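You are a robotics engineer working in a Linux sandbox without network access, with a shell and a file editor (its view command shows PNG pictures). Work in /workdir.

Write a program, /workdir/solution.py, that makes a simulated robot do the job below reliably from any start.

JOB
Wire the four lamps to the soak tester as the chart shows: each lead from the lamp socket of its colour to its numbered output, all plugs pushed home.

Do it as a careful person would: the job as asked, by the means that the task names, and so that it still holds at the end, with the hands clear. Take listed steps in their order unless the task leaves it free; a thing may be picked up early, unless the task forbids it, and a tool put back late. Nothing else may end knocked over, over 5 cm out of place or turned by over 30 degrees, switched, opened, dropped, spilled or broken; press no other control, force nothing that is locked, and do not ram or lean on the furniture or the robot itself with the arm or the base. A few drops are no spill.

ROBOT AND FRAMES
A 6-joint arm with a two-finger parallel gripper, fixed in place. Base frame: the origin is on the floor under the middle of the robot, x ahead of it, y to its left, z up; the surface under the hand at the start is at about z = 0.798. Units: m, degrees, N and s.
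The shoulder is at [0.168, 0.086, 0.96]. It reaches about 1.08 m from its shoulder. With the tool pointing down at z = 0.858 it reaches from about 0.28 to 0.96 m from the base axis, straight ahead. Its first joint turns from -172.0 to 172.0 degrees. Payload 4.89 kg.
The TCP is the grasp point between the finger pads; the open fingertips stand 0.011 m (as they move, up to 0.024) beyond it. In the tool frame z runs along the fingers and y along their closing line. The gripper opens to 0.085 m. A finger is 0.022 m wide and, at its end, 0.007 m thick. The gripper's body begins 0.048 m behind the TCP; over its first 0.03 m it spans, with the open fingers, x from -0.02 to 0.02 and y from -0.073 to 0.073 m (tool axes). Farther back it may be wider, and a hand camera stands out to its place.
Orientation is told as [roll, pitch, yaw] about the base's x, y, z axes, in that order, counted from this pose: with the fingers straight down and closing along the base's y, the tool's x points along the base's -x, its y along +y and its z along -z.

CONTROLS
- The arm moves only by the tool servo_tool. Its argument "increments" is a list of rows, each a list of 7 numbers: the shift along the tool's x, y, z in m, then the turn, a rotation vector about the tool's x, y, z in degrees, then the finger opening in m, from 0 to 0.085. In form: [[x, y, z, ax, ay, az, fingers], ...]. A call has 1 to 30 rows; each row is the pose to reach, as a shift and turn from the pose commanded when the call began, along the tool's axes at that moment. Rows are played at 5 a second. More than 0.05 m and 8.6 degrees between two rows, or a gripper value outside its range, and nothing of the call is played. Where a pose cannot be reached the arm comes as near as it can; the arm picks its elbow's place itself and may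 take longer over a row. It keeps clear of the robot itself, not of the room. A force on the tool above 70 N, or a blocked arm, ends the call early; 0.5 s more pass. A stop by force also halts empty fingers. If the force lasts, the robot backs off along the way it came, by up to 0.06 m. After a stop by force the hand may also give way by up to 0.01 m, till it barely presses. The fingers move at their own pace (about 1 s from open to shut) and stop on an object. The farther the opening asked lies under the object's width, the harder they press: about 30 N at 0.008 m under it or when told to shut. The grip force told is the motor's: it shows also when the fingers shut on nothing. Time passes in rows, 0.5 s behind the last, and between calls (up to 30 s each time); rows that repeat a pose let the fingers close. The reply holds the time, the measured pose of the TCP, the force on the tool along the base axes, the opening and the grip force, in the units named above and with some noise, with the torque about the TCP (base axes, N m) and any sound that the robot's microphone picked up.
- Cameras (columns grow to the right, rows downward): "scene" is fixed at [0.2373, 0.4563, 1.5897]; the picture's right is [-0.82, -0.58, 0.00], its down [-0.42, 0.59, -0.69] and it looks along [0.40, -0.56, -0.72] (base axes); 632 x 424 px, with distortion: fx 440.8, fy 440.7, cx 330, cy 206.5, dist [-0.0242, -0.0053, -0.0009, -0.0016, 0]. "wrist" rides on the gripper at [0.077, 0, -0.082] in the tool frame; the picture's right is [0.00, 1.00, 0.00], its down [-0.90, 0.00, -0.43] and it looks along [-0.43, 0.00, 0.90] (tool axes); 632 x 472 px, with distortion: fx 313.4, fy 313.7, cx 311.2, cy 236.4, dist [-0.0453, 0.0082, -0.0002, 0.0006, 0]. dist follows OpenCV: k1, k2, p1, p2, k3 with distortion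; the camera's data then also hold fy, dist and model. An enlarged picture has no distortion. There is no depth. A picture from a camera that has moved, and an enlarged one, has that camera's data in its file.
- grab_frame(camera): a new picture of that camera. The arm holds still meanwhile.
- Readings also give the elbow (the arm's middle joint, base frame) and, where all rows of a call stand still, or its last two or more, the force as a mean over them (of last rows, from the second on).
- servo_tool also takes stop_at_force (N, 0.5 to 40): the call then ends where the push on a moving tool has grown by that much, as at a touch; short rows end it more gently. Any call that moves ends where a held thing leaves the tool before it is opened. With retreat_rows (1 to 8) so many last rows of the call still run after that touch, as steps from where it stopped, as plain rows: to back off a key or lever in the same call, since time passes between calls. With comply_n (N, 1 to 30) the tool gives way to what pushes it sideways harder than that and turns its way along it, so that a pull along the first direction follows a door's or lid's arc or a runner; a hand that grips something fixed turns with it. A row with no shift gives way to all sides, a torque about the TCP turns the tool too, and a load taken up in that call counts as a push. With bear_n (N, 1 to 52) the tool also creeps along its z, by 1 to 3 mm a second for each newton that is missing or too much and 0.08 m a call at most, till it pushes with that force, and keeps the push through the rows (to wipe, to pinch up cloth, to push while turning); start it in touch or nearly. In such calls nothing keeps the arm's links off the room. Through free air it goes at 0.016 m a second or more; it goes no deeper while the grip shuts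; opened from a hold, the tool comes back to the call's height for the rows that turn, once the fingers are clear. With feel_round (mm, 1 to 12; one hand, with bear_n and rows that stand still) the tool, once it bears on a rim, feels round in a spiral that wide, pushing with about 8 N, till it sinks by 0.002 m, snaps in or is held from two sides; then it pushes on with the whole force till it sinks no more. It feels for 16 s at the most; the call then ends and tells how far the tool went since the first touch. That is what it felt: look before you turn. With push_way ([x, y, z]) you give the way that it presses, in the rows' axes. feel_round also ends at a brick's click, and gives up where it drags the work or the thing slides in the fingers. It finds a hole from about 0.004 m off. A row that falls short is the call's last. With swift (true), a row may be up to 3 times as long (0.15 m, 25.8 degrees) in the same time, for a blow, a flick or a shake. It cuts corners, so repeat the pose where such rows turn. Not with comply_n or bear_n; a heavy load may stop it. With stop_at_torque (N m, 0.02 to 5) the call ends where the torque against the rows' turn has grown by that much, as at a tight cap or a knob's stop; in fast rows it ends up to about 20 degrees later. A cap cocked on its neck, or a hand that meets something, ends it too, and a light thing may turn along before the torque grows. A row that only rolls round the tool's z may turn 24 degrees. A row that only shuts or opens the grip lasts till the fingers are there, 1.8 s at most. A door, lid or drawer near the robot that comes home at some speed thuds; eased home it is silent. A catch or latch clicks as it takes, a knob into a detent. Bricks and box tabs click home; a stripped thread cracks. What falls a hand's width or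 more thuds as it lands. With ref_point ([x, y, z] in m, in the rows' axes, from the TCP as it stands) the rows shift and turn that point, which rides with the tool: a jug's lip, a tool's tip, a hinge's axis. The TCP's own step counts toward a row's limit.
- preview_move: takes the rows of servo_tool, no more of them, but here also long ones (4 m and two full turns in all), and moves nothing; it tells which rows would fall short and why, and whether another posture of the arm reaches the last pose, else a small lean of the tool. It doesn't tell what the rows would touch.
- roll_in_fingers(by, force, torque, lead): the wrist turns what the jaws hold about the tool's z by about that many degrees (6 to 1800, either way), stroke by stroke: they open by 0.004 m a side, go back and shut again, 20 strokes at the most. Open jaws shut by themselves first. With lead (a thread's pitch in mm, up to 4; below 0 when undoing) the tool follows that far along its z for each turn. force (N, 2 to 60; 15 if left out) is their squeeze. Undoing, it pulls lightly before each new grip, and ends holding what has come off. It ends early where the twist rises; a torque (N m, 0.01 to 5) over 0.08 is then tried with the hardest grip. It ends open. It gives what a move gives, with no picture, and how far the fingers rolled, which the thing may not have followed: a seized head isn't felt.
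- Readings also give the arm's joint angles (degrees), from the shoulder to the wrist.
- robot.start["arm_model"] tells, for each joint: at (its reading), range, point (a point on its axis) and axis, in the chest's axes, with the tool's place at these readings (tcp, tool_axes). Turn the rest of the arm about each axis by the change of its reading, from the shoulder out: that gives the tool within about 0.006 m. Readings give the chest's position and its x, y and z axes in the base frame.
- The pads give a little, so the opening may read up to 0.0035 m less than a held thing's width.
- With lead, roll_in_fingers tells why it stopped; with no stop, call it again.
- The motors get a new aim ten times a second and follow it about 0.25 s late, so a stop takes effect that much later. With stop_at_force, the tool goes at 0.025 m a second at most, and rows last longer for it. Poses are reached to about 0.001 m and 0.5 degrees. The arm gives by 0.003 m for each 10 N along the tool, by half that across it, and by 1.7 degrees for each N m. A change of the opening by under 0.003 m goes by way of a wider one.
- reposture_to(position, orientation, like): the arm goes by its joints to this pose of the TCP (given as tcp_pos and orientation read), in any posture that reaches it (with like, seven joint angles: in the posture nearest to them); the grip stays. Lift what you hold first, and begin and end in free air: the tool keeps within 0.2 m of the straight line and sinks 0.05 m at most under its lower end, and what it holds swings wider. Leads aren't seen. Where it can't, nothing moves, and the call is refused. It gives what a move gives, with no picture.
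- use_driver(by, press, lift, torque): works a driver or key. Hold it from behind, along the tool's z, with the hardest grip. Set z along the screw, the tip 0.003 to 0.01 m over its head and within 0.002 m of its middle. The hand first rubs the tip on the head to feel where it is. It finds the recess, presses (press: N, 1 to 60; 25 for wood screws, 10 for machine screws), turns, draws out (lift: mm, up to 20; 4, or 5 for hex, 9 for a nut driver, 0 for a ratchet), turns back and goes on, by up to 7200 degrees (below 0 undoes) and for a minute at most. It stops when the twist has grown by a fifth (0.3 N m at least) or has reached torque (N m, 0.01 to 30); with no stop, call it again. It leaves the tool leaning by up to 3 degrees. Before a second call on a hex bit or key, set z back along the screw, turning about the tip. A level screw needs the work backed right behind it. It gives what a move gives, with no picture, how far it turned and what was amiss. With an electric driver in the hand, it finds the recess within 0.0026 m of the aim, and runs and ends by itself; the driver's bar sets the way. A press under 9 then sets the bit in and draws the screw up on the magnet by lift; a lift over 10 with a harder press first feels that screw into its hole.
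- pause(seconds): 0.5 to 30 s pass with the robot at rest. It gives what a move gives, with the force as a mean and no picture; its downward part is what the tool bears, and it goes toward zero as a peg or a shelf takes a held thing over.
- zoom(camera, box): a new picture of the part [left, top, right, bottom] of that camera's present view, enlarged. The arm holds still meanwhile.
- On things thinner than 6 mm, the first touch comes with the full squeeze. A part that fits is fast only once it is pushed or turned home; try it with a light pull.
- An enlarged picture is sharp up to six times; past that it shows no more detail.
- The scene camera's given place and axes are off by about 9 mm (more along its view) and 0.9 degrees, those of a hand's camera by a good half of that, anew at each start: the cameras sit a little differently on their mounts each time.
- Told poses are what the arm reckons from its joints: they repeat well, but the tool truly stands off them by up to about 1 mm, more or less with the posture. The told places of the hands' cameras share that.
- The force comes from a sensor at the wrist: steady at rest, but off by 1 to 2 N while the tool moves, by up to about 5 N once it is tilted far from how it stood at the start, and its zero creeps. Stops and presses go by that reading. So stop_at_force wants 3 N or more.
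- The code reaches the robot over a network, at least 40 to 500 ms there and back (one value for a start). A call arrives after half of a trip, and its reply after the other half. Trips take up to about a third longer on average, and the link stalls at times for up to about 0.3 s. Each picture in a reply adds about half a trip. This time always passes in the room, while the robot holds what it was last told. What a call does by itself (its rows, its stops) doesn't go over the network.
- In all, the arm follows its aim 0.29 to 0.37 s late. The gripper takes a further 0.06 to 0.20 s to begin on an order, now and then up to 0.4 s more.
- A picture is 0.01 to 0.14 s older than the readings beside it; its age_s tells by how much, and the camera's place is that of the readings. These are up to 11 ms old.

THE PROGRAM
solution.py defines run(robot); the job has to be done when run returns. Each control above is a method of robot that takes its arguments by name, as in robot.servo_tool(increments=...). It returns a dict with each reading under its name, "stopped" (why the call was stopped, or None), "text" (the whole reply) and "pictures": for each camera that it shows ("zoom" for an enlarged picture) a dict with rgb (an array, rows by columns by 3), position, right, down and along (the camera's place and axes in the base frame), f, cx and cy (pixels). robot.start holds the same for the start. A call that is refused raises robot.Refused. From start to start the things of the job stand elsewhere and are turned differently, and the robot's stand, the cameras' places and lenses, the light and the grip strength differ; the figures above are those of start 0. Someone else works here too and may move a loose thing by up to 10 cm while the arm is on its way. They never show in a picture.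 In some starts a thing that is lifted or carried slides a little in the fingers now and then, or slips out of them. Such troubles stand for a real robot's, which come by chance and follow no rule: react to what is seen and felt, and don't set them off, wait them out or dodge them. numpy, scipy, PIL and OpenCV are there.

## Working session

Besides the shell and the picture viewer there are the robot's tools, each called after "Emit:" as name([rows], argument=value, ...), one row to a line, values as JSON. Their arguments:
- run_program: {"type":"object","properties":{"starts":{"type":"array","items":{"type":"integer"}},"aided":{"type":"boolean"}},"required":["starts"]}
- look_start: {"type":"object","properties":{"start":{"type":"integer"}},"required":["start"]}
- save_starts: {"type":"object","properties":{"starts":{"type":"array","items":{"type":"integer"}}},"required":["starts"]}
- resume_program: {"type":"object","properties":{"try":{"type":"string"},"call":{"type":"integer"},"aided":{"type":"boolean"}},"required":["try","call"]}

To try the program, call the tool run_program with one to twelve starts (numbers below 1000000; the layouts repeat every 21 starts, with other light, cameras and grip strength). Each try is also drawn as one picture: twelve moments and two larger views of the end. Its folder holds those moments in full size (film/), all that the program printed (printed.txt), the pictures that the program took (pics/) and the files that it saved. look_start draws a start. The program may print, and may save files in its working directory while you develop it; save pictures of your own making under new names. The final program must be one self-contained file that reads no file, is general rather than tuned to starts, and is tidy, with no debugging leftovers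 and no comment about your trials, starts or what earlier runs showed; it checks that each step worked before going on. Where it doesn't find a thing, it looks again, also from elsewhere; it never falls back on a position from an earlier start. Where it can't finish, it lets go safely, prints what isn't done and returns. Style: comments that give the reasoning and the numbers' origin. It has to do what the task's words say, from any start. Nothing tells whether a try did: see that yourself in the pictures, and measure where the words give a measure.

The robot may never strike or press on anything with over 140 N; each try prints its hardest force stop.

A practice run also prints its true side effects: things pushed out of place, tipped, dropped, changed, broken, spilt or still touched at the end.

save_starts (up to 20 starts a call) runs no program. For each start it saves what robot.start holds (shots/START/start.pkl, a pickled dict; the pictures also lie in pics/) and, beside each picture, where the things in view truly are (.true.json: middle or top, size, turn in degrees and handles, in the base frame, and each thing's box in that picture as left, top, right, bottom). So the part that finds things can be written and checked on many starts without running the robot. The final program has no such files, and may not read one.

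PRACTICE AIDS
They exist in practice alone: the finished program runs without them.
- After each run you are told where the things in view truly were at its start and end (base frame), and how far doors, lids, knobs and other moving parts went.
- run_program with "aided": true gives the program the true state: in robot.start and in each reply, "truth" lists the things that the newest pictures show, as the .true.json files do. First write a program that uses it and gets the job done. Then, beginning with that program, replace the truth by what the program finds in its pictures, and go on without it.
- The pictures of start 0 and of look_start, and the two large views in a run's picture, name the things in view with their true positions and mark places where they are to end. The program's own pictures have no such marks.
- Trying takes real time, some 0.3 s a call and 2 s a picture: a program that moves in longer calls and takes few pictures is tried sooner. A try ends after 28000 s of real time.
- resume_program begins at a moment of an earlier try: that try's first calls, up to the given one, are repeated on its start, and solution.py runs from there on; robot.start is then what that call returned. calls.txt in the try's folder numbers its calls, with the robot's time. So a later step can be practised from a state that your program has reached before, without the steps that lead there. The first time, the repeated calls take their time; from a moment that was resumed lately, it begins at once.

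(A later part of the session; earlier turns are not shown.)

```bash
cd /workdir && cat src/c_view.py src/d_plug.py
```

```text
# ---------------------------------------------------------------- pictures

def colour_cast(picture):
    """A camera's tint, from the greys that make up most of the room."""
    pixels = cv2.GaussianBlur(np.asarray(picture["rgb"], np.float32), (0, 0), 1.5).reshape(-1, 3)
    grey = pixels.mean(1)
    plain = (grey > 70) & (pixels.max(1) < 245) & (np.ptp(pixels, axis=1) < 0.25 * grey)
    return np.median(pixels[plain] / grey[plain, None], axis=0) if plain.any() else np.ones(3)


class View:
    """A picture with its camera, in the base frame."""

    def __init__(self, picture, cast=np.ones(3), mount_error=np.zeros(6)):
        self.rgb = (np.asarray(picture["rgb"]) / cast).astype(np.float32)
        self.told_p = np.array(picture["position"], float)
        self.told_r = Rotation.from_matrix(
            np.c_[picture["right"], picture["down"], picture["along"]]).as_matrix()
        self.f = np.array([picture["f"], picture.get("fy") or picture["f"]], float)
        self.centre = np.array([picture["cx"], picture["cy"]], float)
        self.dist = np.array(picture.get("dist", np.zeros(5)), float)
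        self.size = np.array(self.rgb.shape[1::-1])
        self.maps = {}
        self.correct(mount_error)

    def correct(self, mount_error):
        """Apply the camera's shift (m) and turn (degrees) on its mount."""
        self.p = self.told_p + self.told_r @ mount_error[:3]
        self.r = self.told_r @ turn(mount_error[3:])

    def project(self, points):
        local = (np.asarray(points) - self.p) @ self.r
        # Points behind or far beside the camera are kept outside the picture.
        x, y = np.moveaxis(np.clip(local[..., :2] / np.maximum(local[..., 2:], 1e-6), -1.8, 1.8), -1, 0)
        k1, k2, p1, p2, k3 = self.dist
        r2 = x * x + y * y
        gain = 1 + r2 * (k1 + r2 * (k2 + r2 * k3))
        return self.centre + self.f * np.stack([x * gain + 2 * p1 * x * y + p2 * (r2 + 2 * x * x),
                                                y * gain + p1 * (r2 + 2 * y * y) + 2 * p2 * x * y], -1)

    def rays(self, pixels):
        flat = (np.asarray(pixels, float).reshape(-1, 1, 2) - self.centre) / self.f
        flat = cv2.undistortPoints(flat, np.eye(3), self.dist).reshape(-1, 2)
        return unit(np.c_[flat, np.ones(len(flat))]) @ self.r.T

    def scale(self, point):
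        """Pixels per metre at a point."""
        return self.f[0] / max((point - self.p) @ self.r[:, 2], 1e-3)

    def shows(self, points, border=3):
        pixels = self.project(points)
        return np.all((pixels > border) & (pixels < self.size - border), axis=-1)

    def map(self, name):
        """'grey' is the brightness.  'orange' and 'blue' tell how pure that colour
        is, whatever the light: about 0.4 on the leads, under 0.1 on the bench."""
        if name not in self.maps:
            red, green, blue = np.moveaxis(cv2.GaussianBlur(self.rgb, (0, 0), 0.6), -1, 0)
            light = np.minimum(red + green + blue + 25, 450)  # capped, for whitish highlights
            if name == "grey":
                self.maps[name] = (red + green + blue) / 3
            elif name == "orange":  # the second term rules out the clamps' red
                self.maps[name] = np.minimum(red - blue, 5 * (green - blue)) / light
            else:
                self.maps[name] = (blue - red) / light
        return self.maps[name]

    def mask(self, colour, strictness=1.0):
        return (self.map(colour) > strictness * PURE[colour]).astype(np.uint8)

    def read(self, name, pixels, outside=np.nan):
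        return map_coordinates(self.map(name), [pixels[..., 1], pixels[..., 0]], order=1, cval=outside)

    def sample(self, name, points, outside=np.nan):
        return self.read(name, self.project(points), outside)


PURE = {"orange": 0.24, "blue": 0.21}  # about half-way between a lead and its background
COLOURS = ("orange", "blue")  # of the lamp sockets, alternating from lamp A on


class Camera:
    """The hand camera."""

    def __init__(self, robot, arm):
        self.robot, self.arm = robot, arm
        picture = robot.start["pictures"]["wrist"]
        self.cast, self.mount_error = colour_cast(picture), np.zeros(6)
        self.lens = View(picture)  # moved into tool axes, it tells where things will appear
        self.lens.told_p, self.lens.told_r = arm.r.T @ (self.lens.p - arm.p), arm.r.T @ self.lens.r
        self.lens.correct(self.mount_error)

    def look(self):
        return View(self.robot.grab_frame(camera="wrist")["pictures"]["wrist"], self.cast, self.mount_error)

    def zoom(self, point, radius):
        """An enlarged picture that shows at least this far round a point."""
        self.lens.correct(self.mount_error)
        local, size = self.arm.r.T @ (point - self.arm.p), self.lens.size
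        share = np.clip(2 * radius * self.lens.scale(local) / size[1], 1 / 6, 1)  # sharp up to six times
        corner = np.clip(self.lens.project(local) - share * size / 2, 0, (1 - share) * size)
        reply = self.robot.zoom(camera="wrist", box=[int(v) for v in (*corner, *(corner + share * size))])
        return View(reply["pictures"]["zoom"], self.cast, self.mount_error)

    def pose_for(self, target, heading, slant, distance):
        """The tool pose that looks at a target along a heading, `slant` degrees off the
        vertical.  It appears 15 degrees above the picture's middle, clear of the fingers."""
        side = np.cross(UP, heading)
        rot = turn(side * (10.5 - slant)) @ np.c_[heading, side, UP] @ TOOL_DOWN
        eye = target + distance * turn(-side * slant) @ UP
        return eye - rot @ self.lens.p, rot


def falling_edge(profiles, offsets):
    """Where each profile falls most steeply, and by how much it falls there."""
    slope = -gaussian_filter1d(profiles, 2.0, axis=-1, order=1, mode="nearest")
    index = np.arange(slope.shape[-1])
    near = np.abs(index - slope.argmax(-1)[..., None]) <= 6
    weight = np.clip(slope - 0.5 * slope.max(-1, keepdims=True), 0, None) * near
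    return (weight * offsets).sum(-1) / (weight.sum(-1) + 1e-12), (slope * near).sum(-1)


# ---------------------------------------------------------------- the fixture

class Fixture:
    """The lamp board's place: its origin and its turn about the vertical."""

    def __init__(self, pose):
        self.pose = np.array(pose, float)  # x, y, z, degrees
        self.r = turn(UP * self.pose[3])
        self.x, self.y = self.r[:, 0], self.r[:, 1]
        self.sockets = self.at(SOCKETS)

    def at(self, local):
        return self.pose[:3] + np.asarray(local, float) @ self.r.T

    def local(self, points):
        return (np.asarray(points) - self.pose[:3]) @ self.r

    def heading(self, degrees):
        return self.r @ turn(UP * degrees)[:, 0]

    def height(self, points):
        """Height of the table or fixture under the points."""
        x, y, _ = np.moveaxis(self.local(points)[..., None, :], -1, 0)
        over = (x > SOLIDS[:, 0]) & (x < SOLIDS[:, 1]) & (y > SOLIDS[:, 2]) & (y < SOLIDS[:, 3])
        return self.pose[2] + np.where(over, SOLIDS[:, 4], TABLE_Z).max(-1)

    def distance(self, points):
        """Distance of the points from table and fixture, below 0 inside."""
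        x, y, z = np.moveaxis(self.local(points)[..., None, :], -1, 0)
        out = np.stack([np.maximum(SOLIDS[:, 0] - x, x - SOLIDS[:, 1]),
                        np.maximum(SOLIDS[:, 2] - y, y - SOLIDS[:, 3]), z - SOLIDS[:, 4]])
        return (np.linalg.norm(np.maximum(out, 0), axis=0) + np.minimum(out.max(0), 0)).min(-1)

    def resting_place(self, origin, ray, radius):
        """Where on a ray a round thing of this radius would lie."""
        far = (self.pose[2] + TABLE_Z + radius - origin[2]) / min(ray[2], -0.2)
        points = origin + np.linspace(0.3, 1, 150)[:, None] * far * ray
        down = points[:, 2] - radius <= self.height(points)
        return points[down.argmax() if down.any() else -1]


CIRCLE = np.array([[np.cos(a), np.sin(a), 0] for a in np.arange(48) * np.pi / 24])


def ring_profile(view, index, points):
    """A reading that is high on socket ring `index` and about 0.4 lower round it."""
    if index < 8:
        return view.sample(COLOURS[index % 2], points)
    return -0.4 * np.log(view.sample("grey", points) + 10)


def find_ring(view, index, guess, search):
    """The centre of a socket's ring near the guess and in the plane of the guess,
    or None.  A third of the ring may be hidden."""
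    radius = RING_R[index]
    grid = np.linspace(-search, search, 2 * int(search / 0.0015) + 3)
    tries = guess + np.array([[x, y, 0] for x in grid for y in grid])
    step = (ring_profile(view, index, tries[:, None] + CIRCLE[::2] * (radius - 0.002))
            - ring_profile(view, index, tries[:, None] + CIRCLE[::2] * (radius + 0.002)))
    centre = tries[np.clip(np.nan_to_num(step), -0.2, 0.2).mean(1).argmax()]
    offsets = np.linspace(-0.0025, 0.0025, 31)
    for _ in range(2):
        profiles = ring_profile(view, index, centre + CIRCLE[:, None] * (radius + offsets)[:, None])
        edge, fall = falling_edge(np.nan_to_num(profiles), offsets)
        good = (fall > 0.08) & np.isfinite(profiles).all(1)
        design = np.c_[CIRCLE[:, :2], np.ones(len(CIRCLE))]
        for limit in (0.0015, 0.0008, 0.0005):
            if good.sum() < 30:
                return None
            fit = np.linalg.lstsq(design[good], edge[good], rcond=None)[0]
            good &= np.abs(edge - design @ fit) < limit
        centre = centre + [fit[0], fit[1], 0]
    return centre if good.sum() >= 30 and abs(fit[2]) < 0.0012 else None


def ring_spots(view, colour, height):
    """Where patches the size of a lamp socket's ring lie, taken to be at this height."""
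    spots = [np.full(3, np.inf)]
    for strictness in (1.0, 0.7, 0.45):  # glare and blur make some rings pale
        _, _, stats, centres = cv2.connectedComponentsWithStats(view.mask(colour, strictness))
        for (_, _, width, tall, pixels), ray in zip(stats[1:], view.rays(centres)[1:]):
            place = view.p + ray * (height - view.p[2]) / min(ray[2], -0.1)
            area = pixels / view.scale(place) ** 2 * (ray @ view.r[:, 2]) / max(-ray[2], 0.1)
            # A ring's face measures 5.3 square centimetres.
            if (2.5e-4 < area < 12e-4 and pixels > 0.35 * width * tall
                    and np.linalg.norm(spots - place, axis=1).min() > 0.012):
                spots.append(place)
    return np.array(spots[1:]).reshape(-1, 3)


def find_fixture(view, height):
    """Look for the row of eight coloured rings in a picture.  Gives the fixture
    and how many rings agree.  `height` needs to be right to about 5 cm only."""
    spots = [ring_spots(view, colour, height) for colour in COLOURS]
    best = (0, 0.0, None)
    for orange in spots[0]:
        for blue in spots[1]:
            gap = np.linalg.norm(orange - blue)
            if not 0.8 * PITCH < gap < 1.2 * PITCH:
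                continue
            for first, second in [(i, i + s) for i in (0, 2, 4, 6) for s in (1, -1) if i + s >= 0]:
                columns, places = [first, second], [orange, blue]
                for column in sorted(set(range(8)) - {first, second}, key=lambda c: abs(c - first)):
                    slope, start = np.polyfit(columns, places, 1)
                    miss = np.linalg.norm(spots[column % 2] - start - slope * column, axis=1)
                    if miss.min() < 0.011:
                        columns.append(column)
                        places.append(spots[column % 2][miss.argmin()])
                if len(columns) < max(4, best[0]):
                    continue
                # The pitch as it appears tells the true height of the row.
                slope, start = np.polyfit(columns, places, 1)
                origin = view.p + (start + 3.5 * slope - view.p) * PITCH / np.linalg.norm(slope)
                fixture = Fixture([*origin, np.degrees(np.arctan2(slope[0], -slope[1]))])
                # The pale tester, not the dark board, must lie 8 cm behind the row.
                between = np.array([[x, y + 0.03, 0.0048] for x in (0.075, 0.085) for y in COLUMN_Y[1:]])
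                pale = np.mean(view.sample("grey", fixture.at(between), 0.0)
                               - view.sample("grey", fixture.at(between * [0.45, 1, 0]), 0.0))
                if (len(columns), pale) > best[:2] and pale > 15:
                    best = (len(columns), pale, fixture)
    return best[2], best[0]


def calibrate(views, fixture, mount_error):
    """Fit the fixture's place and the hand camera's mounting error to the socket
    rings in pictures from several sides.  Also gives the misfit in pixels."""
    fit = None
    for search in (0.012, 0.003):
        seen = []
        for view in views:
            view.correct(mount_error)
            rings = [(i, find_ring(view, i, fixture.sockets[i], search)) for i in range(16)]
            rings = [(i, view.project(ring)) for i, ring in rings if ring is not None]
            if len(rings) >= 4:
                seen.append((view, [i for i, _ in rings], np.array([pixel for _, pixel in rings])))
        if len(seen) < min(3, len(views)):
            raise Trouble("too few socket rings in view")

        def misfit(x):
            sockets = Fixture(x[:4]).sockets
            parts = [0.2 * x[4:] / [0.005, 0.005, 0.005, 0.6, 0.6, 0.6]]  # the stated mounting errors
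            for view, which, pixels in seen:
                view.correct(x[4:])
                parts.append((view.project(sockets[which]) - pixels).ravel())
            return np.concatenate(parts)

        fit = least_squares(misfit, np.r_[fixture.pose, mount_error], loss="soft_l1", f_scale=0.4,
                            x_scale=[1e-3] * 3 + [0.2] + [1e-3] * 3 + [0.2] * 3)
        fixture, mount_error = Fixture(fit.x[:4]), fit.x[4:]
    for view in views:
        view.correct(mount_error)
    return fixture, mount_error, float(np.median(np.abs(fit.fun[6:])))


# ---------------------------------------------------------------- plugs in pictures

class Plug:
    """A plug's centre and the direction of its pin; `support` is the share of
    its outline that a picture confirmed."""

    def __init__(self, centre, pin, support=0.0):
        self.centre, self.pin, self.support = np.array(centre, float), unit(pin), support

    def along(self, distance):
        return self.centre + self.pin * distance

    @property
    def tip(self):
        return self.along(PLUG_HALF + PIN)

    def seen_from(self, p, r):
        """The plug in the axes of a frame."""
        return Plug(r.T @ (self.centre - p), r.T @ self.pin, self.support)

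    def placed(self, p, r):
        return Plug(p + r @ self.centre, r @ self.pin, self.support)


def outline(plug, eye):
    """Points on the outline of the plug's coloured part as seen from the eye, a
    direction along the outline and one out of it at each, and the part they are on."""
    sight = eye - plug.centre
    axial = sight @ plug.pin
    near = unit(sight - axial * plug.pin)
    side = np.cross(plug.pin, near)
    graze = np.arccos(min(0.9, PLUG_R / (sight @ near)))
    points, tangents, outward, parts = [], [], [], []
    for part, sign in enumerate((-1, 1)):
        out = near * np.cos(graze) + sign * side * np.sin(graze)
        for s in np.linspace(-0.85, 0.85, 16) * PLUG_HALF:
            points.append(plug.along(s) + PLUG_R * out)
            tangents.append(plug.pin), outward.append(out), parts.append(part)
    # At an end that faces the eye the far rim is the outline, less what the pin or
    # sleeve hides; at the other end it is the near rim.
    for part, sign, hidden in ((2, 1, 0.0036), (3, -1, 0.0054)):
        facing = sign * axial > PLUG_HALF
        for lateral in np.linspace(-0.88, 0.88, 14):
            if not facing or abs(lateral) * PLUG_R > hidden:
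                depth = np.sqrt(1 - lateral ** 2) * (-1 if facing else 1)
                points.append(plug.along(sign * PLUG_HALF) + PLUG_R * (near * depth + side * lateral))
                tangents.append(side * depth - near * lateral)
                outward.append(sign * plug.pin + 0.3 * (near * depth + side * lateral))
                parts.append(part)
    return np.array(points), np.array(tangents), np.array(outward), np.array(parts)


def fit_plug(views, colour, plug, reach=0.003, slack=(0.006, 12.0)):
    """Move a guess of the plug until its outline lies on the colour's edges in the
    pictures.  `reach` is how far edges are sought; `slack` (m, degrees) is the doubt
    in the guess, which holds what the pictures cannot tell."""
    first = plug
    sideways = unit(np.cross(plug.pin, np.eye(3)[np.abs(plug.pin).argmin()]))
    tilts = np.array([sideways, np.cross(plug.pin, sideways)])
    x, support = np.zeros(5), 0.0
    for span in np.geomspace(reach, 0.0007, 6):
        plug = Plug(first.centre + x[:3], first.pin + x[3:] @ tilts)
        design, errors, found, scatter = [], [], [], []
        for view in views:
            points, tangents, outward, parts = outline(plug, view.p)
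            pixels, scale = view.project(points), view.scale(plug.centre)
            normals = unit(view.project(points + 1e-4 * tangents) - pixels)[:, ::-1] * [1, -1]
            normals *= np.sign(((view.project(points + 1e-4 * outward) - pixels) * normals).sum(1))[:, None]
            offsets = np.linspace(-1, 1, 31) * max(span * scale, 3.0)
            profiles = view.read(colour, pixels[:, None] + normals[:, None] * offsets[:, None])
            edge, fall = falling_edge(np.nan_to_num(profiles), offsets)
            good = (fall > 0.1) & np.isfinite(profiles).all(1) & (profiles[:, :16].max(1) > PURE[colour])
            lever = (points - plug.centre) @ plug.pin
            moves = [np.tile(axis, (len(points), 1)) for axis in np.eye(3)] + [np.outer(lever, t) for t in tilts]
            rates = np.array([((view.project(points + 1e-4 * m) - pixels) * normals).sum(1) / 1e-4 for m in moves]).T
            noise = 0.5 + 6e-5 * scale  # pixels: the grain, and the plug's rounded edges
            design.append(rates[good] / noise), errors.append(edge[good] / noise)
            scatter.append(np.full(good.sum(), max(1.0, 0.3 * span * scale / noise)))
            close = good & (np.abs(edge) < 2 * noise)
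            found.append([close[parts == part].mean() for part in range(4)])
        design, errors, scatter = np.vstack(design), np.concatenate(errors), np.concatenate(scatter)
        prior = np.diag(1 / np.array([slack[0]] * 3 + [np.radians(slack[1])] * 2))
        step = np.zeros(5)
        for _ in range(4):
            weight = 1 / np.sqrt(1 + ((errors - design @ step) / scatter) ** 2) / scatter
            step = np.linalg.lstsq(np.vstack([design * weight[:, None], prior]),
                                   np.r_[errors * weight, -prior @ x], rcond=None)[0]
        x = x + step
        support = float(np.mean(found))
    return Plug(first.centre + x[:3], first.pin + x[3:] @ tilts, support)


def fit_held(view, colour, plug):
    """The gripped plug, which may have slid or turned between the pads; None if it is not
    to be seen.  The pads shade its sides, so its two ends are used: their places tell the
    slide, their distance apart the depth, and the curves of their rims the tilt."""
    near = unit(np.cross(plug.pin, np.cross(view.p - plug.centre, plug.pin)))
    side = np.cross(plug.pin, near)
    steps = np.linspace(-0.032, 0.032, 321)
    line = plug.centre + PLUG_R * near + steps[:, None] * plug.pin
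    runs, _ = label(np.median([view.sample(colour, line + t * side, 0.0) for t in (-0.002, 0, 0.002)], axis=0)
                    > 0.8 * PURE[colour])
    body = steps[runs == 1 + np.bincount(runs, minlength=2)[1:].argmax()]
    if not 0.017 < len(body) * 2e-4 < 0.033:
        return None
    plug = Plug(plug.along(body.mean()), plug.pin)
    offsets = np.linspace(-0.002, 0.002, 61)
    flanks = [falling_edge(np.mean([view.sample(colour, plug.along(s) + sign * side * (PLUG_R + offsets[:, None]), 0.0)
                                    for s in (-0.0118, 0.011, 0.0118)], axis=0), offsets)[0] for sign in (1, -1)]
    plug = Plug(plug.centre + side * (flanks[0] - flanks[1]) / 2, plug.pin)
    lateral = np.linspace(-0.85, 0.85, 11)[:, None]

    def rims(x):
        centre, pin = plug.along(x[0]) + x[1] * near, turn(side * x[2]) @ plug.pin
        arc = np.cross(side, pin) * np.sqrt(1 - lateral ** 2)
        # The colour seems to reach 0.2 mm past each end.  The eye sees the far rim of a face
        # that is turned to it; at the back, the foot of the sleeve (radius 4.75 mm) hides that.
        front, back = (centre + sign * (PLUG_HALF + 0.0002) * pin for sign in (1, -1))
        facing = (view.p - back) @ pin < 0
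        return view.project(np.vstack([
            front + PLUG_R * (side * lateral - arc * np.sign((view.p - front) @ pin)),
            back + 0.00475 * side * lateral + (0.00475 * arc if facing else np.cross(side, pin) * np.sqrt(
                PLUG_R ** 2 - (0.00475 * lateral) ** 2))]))

    x, scale = np.zeros(3), view.scale(plug.centre)
    ahead = unit(view.project(plug.tip) - view.project(plug.centre)) * np.repeat([1, -1], 11)[:, None]
    for span in (0.004, 0.0015):
        offsets = np.linspace(-span, span, 61) * scale
        edge, fall = falling_edge(view.read(colour, rims(x)[:, None] + ahead[:, None] * offsets[:, None], 0.0), offsets)
        seen = rims(x) + ahead * edge[:, None]
        x = least_squares(lambda x: np.r_[((rims(x) - seen) * ahead).sum(1) * (fall > 0.05) / (1.2e-4 * scale),
                                          x[1] / 0.003, x[2] / 8], x, loss="soft_l1", x_scale=[1e-3, 1e-3, 3]).x
    return Plug(plug.along(x[0]) + x[1] * near, turn(side * x[2]) @ plug.pin)


def likeness(view, colour, centres, pins):
    """How much the picture looks like a plug at each centre and pin direction:
    colour on the body and none beside it, a dark sleeve, then the cord.  1 is best."""
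    side = unit(np.cross(pins, view.p - centres) + 1e-9)

    def spots(places):
        s, t = np.array(places).T[:, None, :, None] * 1e-3
        return centres[:, None] + pins[:, None] * s + side[:, None] * t

    def coloured(places):
        return np.clip(view.sample(colour, spots(places), 0.0) / PURE[colour] * 2 - 1.5, 0, 1)

    body = [(s, t) for s in (-10, -5, 0, 5, 10) for t in (-5.5, 0, 5.5)]
    beside = [(s, t) for s in (-9, 0, 9) for t in (-10, 10)] + [(19, -5), (19, 5), (20, 0)]
    sleeve = [(-19, 0), (-21, 0)]
    dark = view.sample("grey", spots(sleeve), 255.0).mean(1) / (view.sample("grey", spots(body), 0.0).mean(1) + 1)
    cord = coloured([(-28, t) for t in (-3, -1.5, 0, 1.5, 3)]).max(1)
    return (0.6 * coloured(body).mean(1) - 0.5 * coloured(beside).mean(1) - 0.15 * coloured(sleeve).mean(1)
            + 0.3 * np.clip((0.8 - dark) / 0.3, 0, 1) + 0.1 * cord)


PIN_TRIES = np.array([[np.cos(a) * np.cos(dip), np.sin(a) * np.cos(dip), -np.sin(dip)]
                      for dip, count in ((0, 36), (0.5, 24), (1.0, 16), (1.4, 6), (-0.5, 16))
                      for a in np.arange(count) * 2 * np.pi / count])


def thick_spots(view, colour):
    """The middles of coloured patches thicker than a cord, and their half-widths."""
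    depth = cv2.distanceTransform(view.mask(colour), cv2.DIST_L2, cv2.DIST_MASK_PRECISE)
    peaks = (depth >= cv2.dilate(depth, np.ones((7, 7))) - 0.5) & (depth >= 3.0)
    count, labels, _, centres = cv2.connectedComponentsWithStats(peaks.astype(np.uint8))
    return [(centres[i], float(depth[labels == i].max())) for i in range(1, count)]


def plug_at(view, colour, guesses):
    """The plug that best explains the picture near one of the guessed centres, or None."""
    centres = np.repeat(guesses, len(PIN_TRIES), axis=0)
    pins = np.tile(PIN_TRIES, (len(guesses), 1))
    pin = pins[(likeness(view, colour, centres, pins) - 0.06 * np.abs(pins[:, 2])).argmax()]
    centres = np.array([c + pin * s for c in guesses for s in np.linspace(-0.006, 0.006, 7)])
    centres, pins = np.repeat(centres, len(PIN_TRIES), axis=0), np.tile(PIN_TRIES, (len(centres), 1))
    scores = likeness(view, colour, centres, pins) - 0.06 * np.abs(pins[:, 2])
    if scores.max() < 0.5:
        return None
    plug = fit_plug([view], colour, Plug(centres[scores.argmax()], pins[scores.argmax()]))
    alike = likeness(view, colour, plug.centre[None], plug.pin[None])[0]
    return plug if plug.support > 0.5 and alike > 0.62 else None


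def in_line(view, ray, plugs):
    return any(np.linalg.norm(np.cross(plug.centre - view.p, ray)) < 0.012 for plug in plugs)


def find_plugs(view, colour, fixture, known=()):
    """The plugs of a colour that lie on or near the table and the fixture, but for the known ones."""
    plugs = []
    for pixel, half_width in sorted(thick_spots(view, colour), key=lambda spot: -spot[1]):
        ray = view.rays(pixel)[0]
        rest = fixture.resting_place(view.p, ray, PLUG_R)
        ratio = half_width / (PLUG_R * view.scale(rest))
        if not 0.68 < ratio < 1.6 or in_line(view, ray, [*plugs, *known]):
            continue
        # One that looks too large for that place is nearer, held up by its cord.
        guesses = [rest] + [view.p + (rest - view.p) / ratio] * int(ratio > 1.15)
        plug = plug_at(view, colour, np.array(guesses))
        if plug is not None:
            plugs.append(plug)
    return plugs


def settle(plug, view, fixture):
    """One picture tells a plug's height poorly.  If it is about to be lying flat on the
    surface under it, slide it along the line of sight until it does."""
    ray = unit(plug.centre - view.p)
    centre = fixture.resting_place(view.p, ray, PLUG_R)
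    surface = fixture.height(centre)
    centre = view.p + ray * (surface + PLUG_R - view.p[2]) / ray[2]
    pin = unit(plug.pin - ray * plug.pin[2] / ray[2])
    distance = np.linalg.norm(centre - view.p)
    doubt = 1.2 / (2 * PLUG_R * view.scale(centre))  # a little over a pixel of the plug's width
    flat = np.all(fixture.height([centre + 0.006 * pin, centre - 0.008 * pin]) == surface)
    if flat and np.linalg.norm(centre - plug.centre) < 0.0015 + doubt * distance and abs(plug.pin[2]) < 0.14 + 4 * doubt:
        return Plug(centre, pin, plug.support)
    return plug


def cord_points(view, fixture, plugs, colours=COLOURS):
    """Points of all that is coloured but these plugs, taken to be cords lying flat."""
    mask = np.max([view.mask(colour, 0.8) for colour in colours], axis=0)
    for plug in plugs:
        hull = cv2.convexHull(view.project(outline(plug, view.p)[0]).round().astype(np.int32))
        cv2.fillPoly(mask, [hull], 0)
        cv2.polylines(mask, [hull], True, 0, int(4 + 0.003 * view.scale(plug.centre)))
    step = max(1, int(0.001 * view.scale(view.p + 0.2 * view.r[:, 2])))
    pixels = np.argwhere(mask[::step, ::step])[:, ::-1] * step
    if not len(pixels):
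        return np.zeros((0, 3))
    rays = view.rays(pixels)
    rays = rays[rays[:, 2] < -0.3]
    points = np.zeros_like(rays)
    for surface in fixture.pose[2] + np.array([TABLE_Z, RIM_Z, STRIP_Z]):  # the highest hit counts
        hits = view.p + rays * (surface + CORD_R - view.p[2]) / rays[:, 2:]
        lands = fixture.height(hits) > surface - 0.004
        points[lands] = hits[lands]
    return points
```

```bash
cd /workdir && cat src/f_plan.py src/g_job.py
```

```text
# ---------------------------------------------------------------- planning

# A plug lies flat and goes in upright, so it is gripped at a slant, from behind.  The
# fingers stay behind its front face, and the camera stays clear of the bench both ways.
SLANT, BITE, OPEN = 42.0, 0.0068, 0.028
BACK_OFF = 0.04  # the last look at a plug is taken this far back along the fingers


class Grip:
    """A way to hold a plug.  `back` points from its axis to the camera's side; `bite` is how
    far the fingertips reach past the axis.  With `skew` the closing fingers turn the plug."""

    def __init__(self, plug, back, slant=SLANT, bite=BITE, skew=0.0):
        self.opening = OPEN + 0.0005 * abs(skew)
        pin = turn(back * skew) @ plug.pin
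        self.plug = Plug(plug.along(-0.005) + 0.005 * pin, pin)
        cos, sin = np.cos(np.radians(slant)), np.sin(np.radians(slant))
        x, z = pin * sin + back * cos, pin * cos - back * sin
        self.r = np.c_[x, np.cross(z, x), z]
        corner = self.plug.along(PLUG_HALF - 0.003 - 2 * FINGER_HALF * sin) - back * bite
        self.p = corner - self.r @ [-FINGER_HALF, 0, TIP_Z]
        self.held = self.plug.seen_from(self.p, self.r)
        self.cost = 0.0

    def backed(self, distance):
        return self.p - distance * self.r[:, 2], self.r


# Ways to grip as (cost, roll about the plug, slant, bite, skew), the firmest first.
GRIPS = sorted((abs(roll) / 12 + abs(slant - SLANT) / 6 + (BITE - bite) * 700 + abs(skew) / 9,
                roll, slant, bite, skew)
               for roll in (0, -7, 7, *range(-165, -14, 15), *range(15, 181, 15))
               for slant in (SLANT, 45, 48, 36, 30, 24)
               for bite in (BITE, 0.0058, 0.0048, 0.0038, 0.0028)
               for skew in ((0, -10, 10, -20, 20, -30, 30) if abs(roll) < 10 else (0,)))


def upright(held, heading):
    """Tool axes that point the held plug down, with the fingers along the heading."""
    across = unit(UP - held.pin[2] * held.pin)
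    return np.c_[-UP, heading, np.cross(-UP, heading)] @ np.array([held.pin, across, np.cross(held.pin, across)])


class Bench:
    """What stands on the bench, and the moves that keep clear of it."""

    def __init__(self, arm, fixture, chart=None):
        self.arm, self.fixture, self.chart = arm, fixture, chart
        self.seated = set()  # sockets that hold a plug

    def plug_in(self, socket):
        return Plug(self.fixture.sockets[socket] + PLUG_HALF * UP, -UP)

    def gap(self, p, r, opening, q=None, plugs=(), besides=None):
        """The least distance of the hand, and with q of the wrist too, from the things."""
        balls = hand_balls(round(opening, 3))
        centres, radii = p + balls[:, :3] @ r.T, balls[:, 3]
        if q is not None:
            wrist = self.arm.model.balls(q)
            centres, radii = np.vstack([centres, wrist[:, :3]]), np.r_[radii, wrist[:, 3]]
        distance = self.fixture.distance(centres)
        if self.chart is not None:  # its place is known to a centimetre
            distance = np.minimum(distance, self.chart.distance(centres) - 0.012)
        for plug in [*plugs, *(self.plug_in(s) for s in self.seated - {besides})]:
            distance = np.minimum(distance, segment_distance(centres, plug.along(0.01), plug.along(-0.018)) - PLUG_R)
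        return float((distance - radii).min())

    def among_leads(self, p, r):
        """Whether the hand is down where the arches of plugged leads stand."""
        balls = hand_balls(OPEN)
        x, y, z = self.fixture.local(p + balls[:, :3] @ r.T).T
        return any(np.any((np.hypot(x - SOCKETS[s, 0], y - SOCKETS[s, 1]) < 0.06 + balls[:, 3])
                          & (z < 0.11 + balls[:, 3])) for s in self.seated)

    def passable(self, stations, start, q, margin, point=np.zeros(3), besides=None):
        """The last pose and joint angles of a path, or None if it is blocked or out of reach."""
        poses = self.arm.rows(stations, point, start=start)
        joints = self.arm.joints_along(poses, q)
        if joints is None:
            return None
        for (p, r), q in zip(poses, joints):
            if self.gap(p, r, self.arm.opening, q, besides=besides) < margin:
                return None
        return poses[-1], q

    def route(self, p, r):
        """Stations to a pose with an empty hand: up, across and down."""
        arm = self.arm
        here = (arm.aim_p, arm.aim_r)
        for mind_leads in (True, False):
            for height in (0.06, 0.11, 0.16, 0.22):
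                for inward in (0.0, 0.06):  # far out, the arm cannot rise without drawing in
                    ends = []
                    for place, rot in (here, (p, r)):
                        rise = max(0.0, self.fixture.pose[2] + height - place[2])
                        ends.append((place + rise * UP + min(inward, rise) * level(arm.model.points[0] - place), rot))
                    risen = arm.joints_along(arm.rows(ends[:1]))
                    across = risen and arm.swing(*ends[1], start=ends[0], q=risen[-1])
                    if not across or not self.passable(across, ends[0], risen[-1], 0.01):
                        continue
                    if mind_leads and any(self.among_leads(*pose) for pose in arm.rows(across, start=ends[0])):
                        continue
                    stations = [ends[0], *across, (p, r)]
                    if self.passable(stations, here, arm.q, min(0.003, self.gap(*here, arm.opening) - 0.001)):
                        return stations
        return None

    def plugging_axes(self, held, socket):
        """Tool axes for pushing the held plug into a socket, or None.  At a lamp socket the
        hand leans over the lamps.  At the tester it leans along the row, towards the outputs
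        that are still free, so that the cord can trail off sideways to the lamps."""
        for degrees in (0, -12, 12, -25, 25, -40, 40) if socket < 8 else (-68, -60, -76, -50, -84, -40, -25, 0):
            r = upright(held, self.fixture.heading(degrees))
            p = self.fixture.sockets[socket] - PIN * UP - r @ held.tip
            q = self.arm.model.solve(p, r)
            if (q is not None and self.gap(p, r, OPEN, q, besides=socket) > 0.001
                    and self.arm.model.follow(q, p - 0.06 * r[:, 2], r) is not None):
                return r
        return None

    def grips(self, plug, socket, plugs=(), cords=np.zeros((0, 3)), besides=None):
        """The grips on a plug that can be made and suit the socket, the best first.
        `plugs` and the points on `cords` are things that the fingers must not land on."""
        top = UP - plug.pin[2] * plug.pin
        top = unit(top) if np.linalg.norm(top) > 0.2 else unit(np.cross(plug.pin, self.fixture.y))
        cords = cords[np.linalg.norm(cords - plug.centre, axis=1) < 0.04]
        suits, reached = {}, {}
        for cost, roll, slant, bite, skew in GRIPS:
            if abs(roll) > 50 and abs(plug.pin[2]) < 0.5:
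                continue
            grip = Grip(plug, turn(plug.pin * roll) @ top, slant, bite, skew)
            if not (reached.get((roll, slant, skew), True) and suits.get((slant, bite), True)):
                continue
            x, y, z = ((cords - grip.p) @ grip.r).T
            if np.any((np.abs(x) < FINGER_HALF + CORD_R) & (z < TIP_Z + CORD_R)
                      & (np.abs(y) < grip.opening / 2 + 0.0085)):
                continue
            # 1.4 mm at the round model of a fingertip is 0.6 mm at its true corner.
            if any(self.gap(*grip.backed(d), grip.opening, None, plugs, besides) < 0.0014
                   for d in (0.0, 0.012, 0.025, BACK_OFF)):
                continue
            grip.q = self.arm.model.solve(grip.p, grip.r)
            reached[roll, slant, skew] = (
                grip.q is not None and self.gap(grip.p, grip.r, grip.opening, grip.q, plugs, besides) > 0
                and self.arm.joints_along([grip.backed(BACK_OFF), (grip.p + 0.03 * UP, grip.r)], grip.q) is not None)
            if (slant, bite) not in suits:
                suits[slant, bite] = self.plugging_axes(grip.held, socket) is not None
            if reached[roll, slant, skew] and suits[slant, bite]:
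                grip.cost = cost
                yield grip


# ---------------------------------------------------------------- the job

class Job:
    """Each lead goes into the tester first.  On the way there its other end is laid
    on top of a lamp, where it is then picked up for the lamp's socket."""

    # Height of a carried plug over the sockets: the lead hangs 0.24 m down from it.
    CARRY_Z = 0.30

    def __init__(self, robot):
        self.arm = Arm(robot)
        self.camera = Camera(robot, self.arm)
        self.start = robot.start
        self.bench = self.fixture = None
        self.wiring = {}   # tester socket -> lamp socket
        self.held = None   # the gripped plug, in tool axes

    # ---- getting about

    def travel(self, p, r):
        stations = self.bench.route(p, r)
        if stations is None:
            raise Trouble("no clear way to the next place")
        self.arm.move(stations, rest=1)

    def aim(self, target, heading, slant, distance):
        """Point the camera at a place, from as near the wanted side as the arm allows."""
        for turned, steeper in ((0, 0), (25, 0), (-25, 0), (0, 12), (0, -12), (50, 0), (-50, 0)):
            stations = self.bench.route(*self.camera.pose_for(
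                target, self.fixture.heading(heading + turned), slant + steeper, distance))
            if stations is not None:
                return self.arm.move(stations, rest=1)
        raise Trouble("no clear way to a viewpoint")

    def withdraw(self):
        """Open, and draw the fingers back along themselves so that they hook no cord."""
        arm = self.arm
        arm.grip(max(OPEN, arm.opening))
        self.held = None
        for distance in (0.08, 0.05, 0.025):
            stations = [(arm.aim_p - distance * arm.aim_r[:, 2], arm.aim_r)]
            if arm.joints_along(arm.rows(stations)) is not None:
                return arm.move(stations, step=0.025)

    # ---- finding the fixture and reading the chart

    def sight_fixture(self):
        """The fixture's rough place, from the first pictures or from a look round."""
        arm, height = self.arm, 0.798  # the height that the task gives
        scene = self.start["pictures"]["scene"]
        views = [self.camera.look(), View(scene, colour_cast(scene))]
        fixture = max((find_fixture(view, height) for view in views), key=lambda found: found[1])[0]
        shoulder = arm.model.points[0]
        for bearing in (0, -45, -90, 0, 45, 90):
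            if fixture is not None:
                return fixture
            heading = turn(UP * bearing)[:, 0]
            target = np.r_[(shoulder + 0.55 * heading)[:2], height]
            stations = arm.swing(*self.camera.pose_for(target, heading, 20, 0.5))
            if stations is not None:
                arm.move(stations, rest=1)
                fixture = find_fixture(self.camera.look(), height)[0]
        raise Trouble("the lamp board is not in sight")

    def place(self, fixture):
        self.fixture = self.bench.fixture = fixture

    def survey(self):
        """Measure the fixture's place and the camera's mounting error, and read the chart."""
        self.arm.opening = 0.0  # shut fingers hide least
        self.fixture = self.sight_fixture()
        self.bench = self.bench or Bench(self.arm, self.fixture)
        self.place(self.fixture)
        # A part of the row can be mistaken for its neighbour, so all eight rings must show.
        for slant in (12, 28, 40):
            self.aim(self.fixture.at([0.04, 0, 0]), 0, slant, 0.42)
            views = [self.camera.look()]
            fixture, rings = find_fixture(views[0], self.fixture.pose[2])
            if fixture is not None:
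                self.place(fixture)
            if rings == 8:
                break
        else:
            raise Trouble("the row of lamp sockets is not all in sight")
        for heading, slant, distance in ((-90, 12, 0.42), (-75, 45, 0.19), (0, 45, 0.36)):
            self.aim(self.fixture.at([0.06, 0, 0]), heading, slant, distance)
            views.append(self.camera.look())
        fixture, self.camera.mount_error, misfit = calibrate(views, self.fixture, self.camera.mount_error)
        if misfit > 0.5:
            raise Trouble("the pictures of the sockets disagree")
        self.place(fixture)
        self.read(views[-1])

    def read(self, plate_view):
        for heading, slant in ((0, 38), (0, 28), (-20, 35), (20, 35)):
            middle = self.fixture.at([0.21, -0.04, 0.03])
            self.aim(middle, heading, slant, 0.46)
            chart_view = self.camera.zoom(middle, 0.21)
            for plate in (plate_view, chart_view):
                try:
                    self.bench.chart, outputs = read_chart(chart_view, plate, self.fixture)
                except Trouble as trouble:
                    print(f"Reading the chart: {trouble}.")
                    continue
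                self.wiring = {output: lamp for lamp, output in enumerate(outputs)}
                return
        raise Trouble("the chart cannot be read")

    # ---- picking up

    def loose_things(self, view, colour):
        """The loose plugs of a colour in a picture, all loose plugs, and the cords."""
        seated = [self.bench.plug_in(socket) for socket in self.bench.seated]
        found = {c: [settle(plug, view, self.fixture) for plug in find_plugs(view, c, self.fixture, seated)]
                 for c in COLOURS}
        plugs = found["orange"] + found["blue"]
        return found[colour], plugs, cord_points(view, self.fixture, plugs + seated)

    def best_grip(self, plug, socket, plugs, cords):
        others = [other for other in plugs if np.linalg.norm(other.centre - plug.centre) > 0.012]
        return next(self.bench.grips(plug, socket, others, cords), None)

    def pick(self, grip, colour, socket, side_view=None):
        """Look again from just before the grip, in case the plug was moved, and take it."""
        arm = self.arm
        arm.opening = grip.opening
        self.travel(*grip.backed(BACK_OFF))
        for _ in range(3):
            view = self.camera.zoom(grip.plug.centre, 0.04)
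            mine, plugs, cords = self.loose_things(view, colour)
            plug = min(mine, key=lambda p: np.linalg.norm(p.centre - grip.plug.centre), default=None)
            if plug is None or np.linalg.norm(plug.centre - grip.plug.centre) > 0.025:
                raise Trouble(f"the {colour} plug is not where it was")
            if side_view is not None:
                both = fit_plug([view, side_view], colour, plug, reach=0.004)
                plug = both if both.support > 0.7 else plug
            last, grip = grip, self.best_grip(plug, socket, plugs, cords)
            if grip is None:
                raise Trouble(f"there is no room for the fingers at the {colour} plug")
            arm.opening = grip.opening
            arm.move([(*grip.backed(0.02), 0.02)], rest=1)
            if np.linalg.norm(grip.plug.centre - last.plug.centre) < 0.012:
                break
        self.take(grip)

    def take(self, grip):
        """Go in along the fingers and shut them; the hand stands just behind the grip."""
        arm = self.arm
        free, sag = arm.force, arm.aim_p - arm.p
        arm.move([(grip.p + sag, grip.r)], step=0.008, rest=2)
        if np.linalg.norm(arm.force - free) > 7:
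            raise Trouble("the fingers landed on something")
        p, r = arm.p, arm.r
        arm.grip(0.0)
        if not self.has_plug():
            raise Trouble(f"the fingers shut to {arm.width * 1000:.1f} mm, which is no plug")
        # The fingers centre the plug and line it up, so only its place in their plane counts.
        held = grip.plug.seen_from(p, r)
        self.held = Plug(held.centre * [1, 0, 1], held.pin * [1, 0, 1])

    def has_plug(self):
        return abs(self.arm.width - 2 * PLUG_R + 0.0005) < 0.0022

    def fetch(self, colour, socket):
        """Take a loose lead by one of its plugs."""
        side = 1 if colour == "orange" else -1
        self.arm.opening = 0.0
        self.aim(self.fixture.at([0, side * 0.36, TABLE_Z]), side * 90, 18, 0.35)
        mine, plugs, cords = self.loose_things(self.camera.look(), colour)
        grips = [grip for grip in (self.best_grip(plug, socket, plugs, cords) for plug in mine) if grip]
        if not grips:
            raise Trouble(f"no {colour} plug can be gripped")
        # The nearest lead goes first, so that no lead is dragged across another.
        self.pick(min(grips, key=lambda grip: grip.cost + 15 * abs(self.fixture.local(grip.plug.centre)[1])),
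                  colour, socket)

    # ---- laying the free end

    def landing(self, socket, tries):
        """Where the free end is let down: amid the flat strip of a lamp, in line with the
        socket.  Later tries vary the place, so that they do not end the same way."""
        x, aside = ((-0.12, 0.0), (-0.105, 0.0), (-0.11, 0.05), (-0.11, -0.05), (-0.135, 0.0))[tries % 5]
        strip = min(STRIP_Y, key=lambda y: abs(y - SOCKETS[socket, 1] - aside))
        return self.fixture.at([x, strip, STRIP_Z])

    def lay(self, colour, socket, target):
        """Lift the lead clear, let its free end down on the target, and go on to the socket."""
        arm, fixture, centre = self.arm, self.fixture, self.held.centre
        final = self.plugging_axes(socket)
        heading = level(final[:, 2])

        def leaning(degrees):
            return turn(np.cross(UP, heading) * degrees) @ final

        # With the plug's back leaning 30 degrees, the cord falls clear of the hand, and the
        # free plug hangs in the camera's view, about this far from the held one.
        r, hang = leaning(30), 0.058 * heading - 0.21 * UP
        self.hoist(np.r_[(target - hang)[:2], fixture.pose[2] + self.CARRY_Z], r)
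        arm.rest(9.0)  # the swing takes about 8 s to die away
        hang = self.hanging(colour, hang)
        down = target + (PLUG_HALF + PIN - 0.003) * UP - hang
        arm.glide([np.r_[down[:2], down[2] + 0.02], down], centre, step=0.012)
        # The hand then circles down about the standing plug, which tips over after it.
        tipped = target + 0.11 * fixture.x + 0.2 * UP + 0.5 * (down - target) * [1, 1, 0]
        mouth = fixture.sockets[socket]
        arm.move([(tipped, r), (mouth + 0.12 * UP - 0.02 * fixture.x, leaning(15)), (mouth + 0.06 * UP, final)],
                 centre, step=0.02)

    def hoist(self, above, r):
        """Raise the held lead until it hangs free, then take it across to a place."""
        arm, fixture, centre = self.arm, self.fixture, self.held.centre
        start = (arm.aim_p + 0.03 * UP, arm.aim_r)
        q = arm.joints_along([start])
        y = fixture.local(arm.aim_p)[1]
        for inward in (0.0, 0.5, 1.0) if q else ():  # it must hang before it comes to the board's edge
            top = fixture.at([-0.09, y - inward * (y - np.clip(y, -0.29, 0.29)), self.CARRY_Z])
            rising = arm.swing(top - r @ centre, r, start, q[0])
            risen = rising and self.bench.passable(rising, start, q[0], 0.003)
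            if risen and self.bench.passable([(above - r @ centre, r)], *risen, 0.003):
                arm.move([(*start, 0.015), *rising], step=0.03)
                return arm.glide([above], centre)
        raise Trouble("no clear way to lift the lead")

    def hanging(self, colour, hang):
        """Where the free plug hangs, from the held one; `hang` if it is not to be seen."""
        held = self.held.placed(self.arm.p, self.arm.r).centre
        view = self.camera.zoom(held + hang, 0.06)
        seated = [self.bench.plug_in(socket) for socket in self.bench.seated]
        for pixel, half_width in sorted(thick_spots(view, colour), key=lambda spot: -spot[1]):
            ray = view.rays(pixel)[0]
            guess = view.p + ray * (held[2] + hang[2] - view.p[2]) / ray[2]
            if (0.7 < half_width / (PLUG_R * view.scale(guess)) < 1.3 and not in_line(view, ray, seated)
                    and np.linalg.norm(guess - held - hang) < 0.05):
                plug = fit_plug([view], colour, Plug(guess, -UP), reach=0.005, slack=(0.004, 5.0))
                return (plug.centre if plug.support > 0.6 else guess) - held
        return hang

    # ---- plugging in

    def plugging_axes(self, socket):
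        r = self.bench.plugging_axes(self.held, socket)
        if r is None:
            raise Trouble("the plug sits badly in the fingers")
        return r

    def line_up(self, colour, socket):
        """Hover over the socket and measure the plug in the fingers.  Gives the socket's
        place, corrected sideways by the same picture, and the tool axes."""
        arm, mouth = self.arm, self.fixture.sockets[socket]
        for _ in range(3):
            r = self.plugging_axes(socket)
            arm.move([(mouth + 0.015 * UP, r)], self.held.tip, step=0.015, rest=2)
            view = self.camera.zoom(mouth + 0.022 * UP, 0.04)
            seen = fit_held(view, colour, self.held.placed(arm.p, arm.r)) if self.has_plug() else None
            if seen is None:
                raise Trouble("the plug is no longer between the pads")
            seen, across = seen.seen_from(arm.p, arm.r), np.cross([0, 1, 0], self.held.pin)
            depth, tilt = (seen.tip - self.held.tip) @ across, np.degrees(np.arcsin(seen.pin @ across))
            slide = (seen.tip - self.held.tip) @ self.held.pin
            log("held: slide %.1f depth %.1f y %.1f tilt %.1f" % (slide * 1e3, depth * 1e3, seen.centre[1] * 1e3, tilt))  # DEV
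            if abs(depth) < 0.0015 and abs(tilt) < 4:  # within the picture's doubt
                self.held = Plug(seen.centre - across * ((seen.centre - self.held.centre) @ across), self.held.pin)
                break
            self.held = Plug(seen.centre, seen.pin * [1, 0, 1])
        ring = find_ring(view, socket, mouth, 0.004)
        log("ring", None if ring is None else (ring - mouth) @ np.c_[level(r[:, 2]), r[:, 1]] * 1e3)  # DEV
        if ring is None:  # then the fingers' middle is the better guide
            self.held = Plug(self.held.centre * [1, 0, 1], self.held.pin)
            return mouth, r
        return mouth + r[:, 1] * ((ring - mouth) @ r[:, 1]), r

    def push(self, mouth, r, depth):
        """Aim the pin this deep into a socket; gives the depth reached.  The arm yields by
        about 0.45 mm for each newton, so the aim sets the force."""
        arm = self.arm
        poses = arm.rows([(mouth - depth * UP, r)], self.held.tip, 0.003)
        if not arm.play(poses + poses[-1:] * 2) and not self.has_plug():
            raise Trouble(f"the plug left the fingers: {arm.stopped}")
        log("push", round(depth * 1e3, 1), (self.held.placed(arm.p, arm.r).tip - mouth) @ np.c_[level(r[:, 2]), r[:, 1], UP] * 1e3, arm.force)  # DEV
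        return mouth[2] - self.held.placed(arm.p, arm.r).tip[2]

    def plug_in(self, colour, socket):
        arm = self.arm
        mouth, r = self.line_up(colour, socket)
        # The picture tells least along the fingers' heading, so the pin tries that way first.
        for ahead, aside in ((0, 0), (2.5, 0), (-2.5, 0), (0, 2.5), (0, -2.5), (5, 0), (-5, 0),
                             (2.5, 2.5), (-2.5, -2.5), (2.5, -2.5), (-2.5, 2.5)):
            aim = mouth + (ahead * level(r[:, 2]) + aside * r[:, 1]) * 1e-3
            lifted = np.r_[(arm.aim_p + arm.aim_r @ self.held.tip)[:2], mouth[2] + 0.003]
            arm.move([(lifted, r), (aim + 0.003 * UP, r)], self.held.tip, step=0.008)
            if self.push(aim, r, 0.0045) > 0.0022:
                break
        else:
            raise Trouble("the pin does not find the socket")
        # The plug snaps home under about 12 N.
        for depth in (0.0155, 0.019):
            self.push(aim, r, depth)
            if any("snap" in sound for sound in arm.heard):
                break
        else:
            raise Trouble("the plug does not snap home")
        self.push(aim, r, PIN + 0.0005)
        self.bench.seated.add(socket)
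        self.withdraw()

    def unplug(self, socket):
        """Take hold of a seated plug and pull it out."""
        arm, plug = self.arm, self.bench.plug_in(socket)
        for slant in (SLANT, 36, 30):
            r = self.bench.plugging_axes(Grip(plug, self.fixture.x, slant).held, socket)
            if r is not None:
                break
        else:
            raise Trouble("there is no room to pull the plug")
        grip = Grip(plug, -level(r[:, 2]), slant)
        arm.opening = grip.opening
        self.travel(*grip.backed(BACK_OFF))
        arm.move([(*grip.backed(0.02), 0.02)], rest=1)
        self.take(grip)
        self.bench.seated.discard(socket)
        arm.play(arm.rows([(arm.aim_p + 0.025 * UP, arm.aim_r)], step=0.005))
        if not self.has_plug():
            raise Trouble("the plug slipped from the fingers")

    # ---- the second end

    def take_free_end(self, colour, anchor, socket):
        """Pick up the loose end of the lead in socket `anchor`; False if it cannot be had."""
        place = self.fixture.at([-0.085, SOCKETS[anchor, 1], STRIP_Z])
        for heading, slant, distance, radius in ((-110, 48, 0.2, 0.08), (-30, 20, 0.3, 0.16)):
            self.aim(place, heading, slant, distance)
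            view = self.camera.zoom(place, radius)
            mine, plugs, cords = self.loose_things(view, colour)
            log("free end", [_show(p) for p in mine], truth_of(colour))  # DEV
            mine = [plug for plug in mine if self.fixture.height(plug.centre) > self.fixture.pose[2] + TABLE_Z
                    and np.linalg.norm(plug.centre - self.fixture.sockets[anchor]) < CORD_LENGTH + 0.03]
            if mine:
                grip = self.best_grip(min(mine, key=lambda p: np.linalg.norm(p.centre - place)), socket, plugs, cords)
                if grip is not None:
                    self.pick(grip, colour, socket, view)
                    return True
        return False

    def carry_to(self, socket, anchor):
        """Take the second end to its socket, over the arches of the leads already there."""
        arm, r = self.arm, self.plugging_axes(socket)
        here, mouth = self.held.placed(arm.aim_p, arm.aim_r).centre, self.fixture.sockets[socket]
        slack = here + 0.03 * UP + 0.015 * level(self.fixture.sockets[anchor] - here)
        top = mouth + 0.11 * UP - 0.03 * level(r[:, 2])
        arm.move([(slack, arm.aim_r, 0.015), (top, r), (mouth + 0.07 * UP, r)], self.held.centre, step=0.025)

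    def set_down(self):
        """Lay the held plug flat on the nearest lamp, to be gripped afresh, and let go."""
        arm, fixture = self.arm, self.fixture
        here = self.held.placed(arm.aim_p, arm.aim_r).centre
        strip = min(STRIP_Y, key=lambda y: abs(y - fixture.local(here)[1]))
        place = fixture.at([-0.09, strip, STRIP_Z + PLUG_R + 0.003])
        pin, back = fixture.heading(150), np.cross([0, -1, 0], self.held.pin)
        r = np.c_[pin, UP, np.cross(pin, UP)] @ np.array([self.held.pin, -back, np.cross(self.held.pin, -back)])
        place = place + UP * max(0.0, 0.003 - self.bench.gap(place - r @ self.held.centre, r, OPEN))
        high = np.r_[here[:2], max(here[2] + 0.03, fixture.pose[2] + 0.09)]
        arm.move([(high, arm.aim_r), (place + 0.09 * UP, r), (place, r)], self.held.centre, step=0.025, rest=1)
        self.withdraw()

    def recover(self):
        """After a mishap, get the hand empty and clear."""
        self.arm.rest(0.5)
        if self.held is not None and self.has_plug():
            self.set_down()
        else:
            self.withdraw()

    def wire(self, output):
        """Connect one output to its lamp socket, from whatever state its lead is in."""
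        lamp, seated = self.wiring[output], self.bench.seated
        colour, layings, misses = COLOURS[lamp % 2], 0, 0
        for _ in range(10):
            try:
                anchor, socket = (lamp, output) if lamp in seated else (output, lamp)
                if socket in seated:
                    return
                if anchor not in seated:
                    self.fetch(colour, output)
                elif misses < 2 and self.take_free_end(colour, anchor, socket):
                    self.carry_to(socket, anchor)
                    self.plug_in(colour, socket)
                    continue
                else:
                    self.unplug(anchor)
                layings, misses = layings + 1, 0
                self.lay(colour, output, self.landing(output, layings - 1))
                self.plug_in(colour, output)
            except Trouble as trouble:
                print(f"Output {output - 7}: {trouble}; trying again.")
                misses += 1
                self.recover()


def run(robot):
    job = Job(robot)
    job.survey()
    for output in sorted(job.wiring, reverse=True)[:LEADS]:
        job.wire(output)
        job.aim(job.fixture.sockets[output] - 0.04 * job.fixture.x, -20, 35, 0.33)  # DEV
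        job.camera.zoom(job.fixture.sockets[output] - 0.04 * job.fixture.x + 0.05 * UP, 0.15)  # DEV
```

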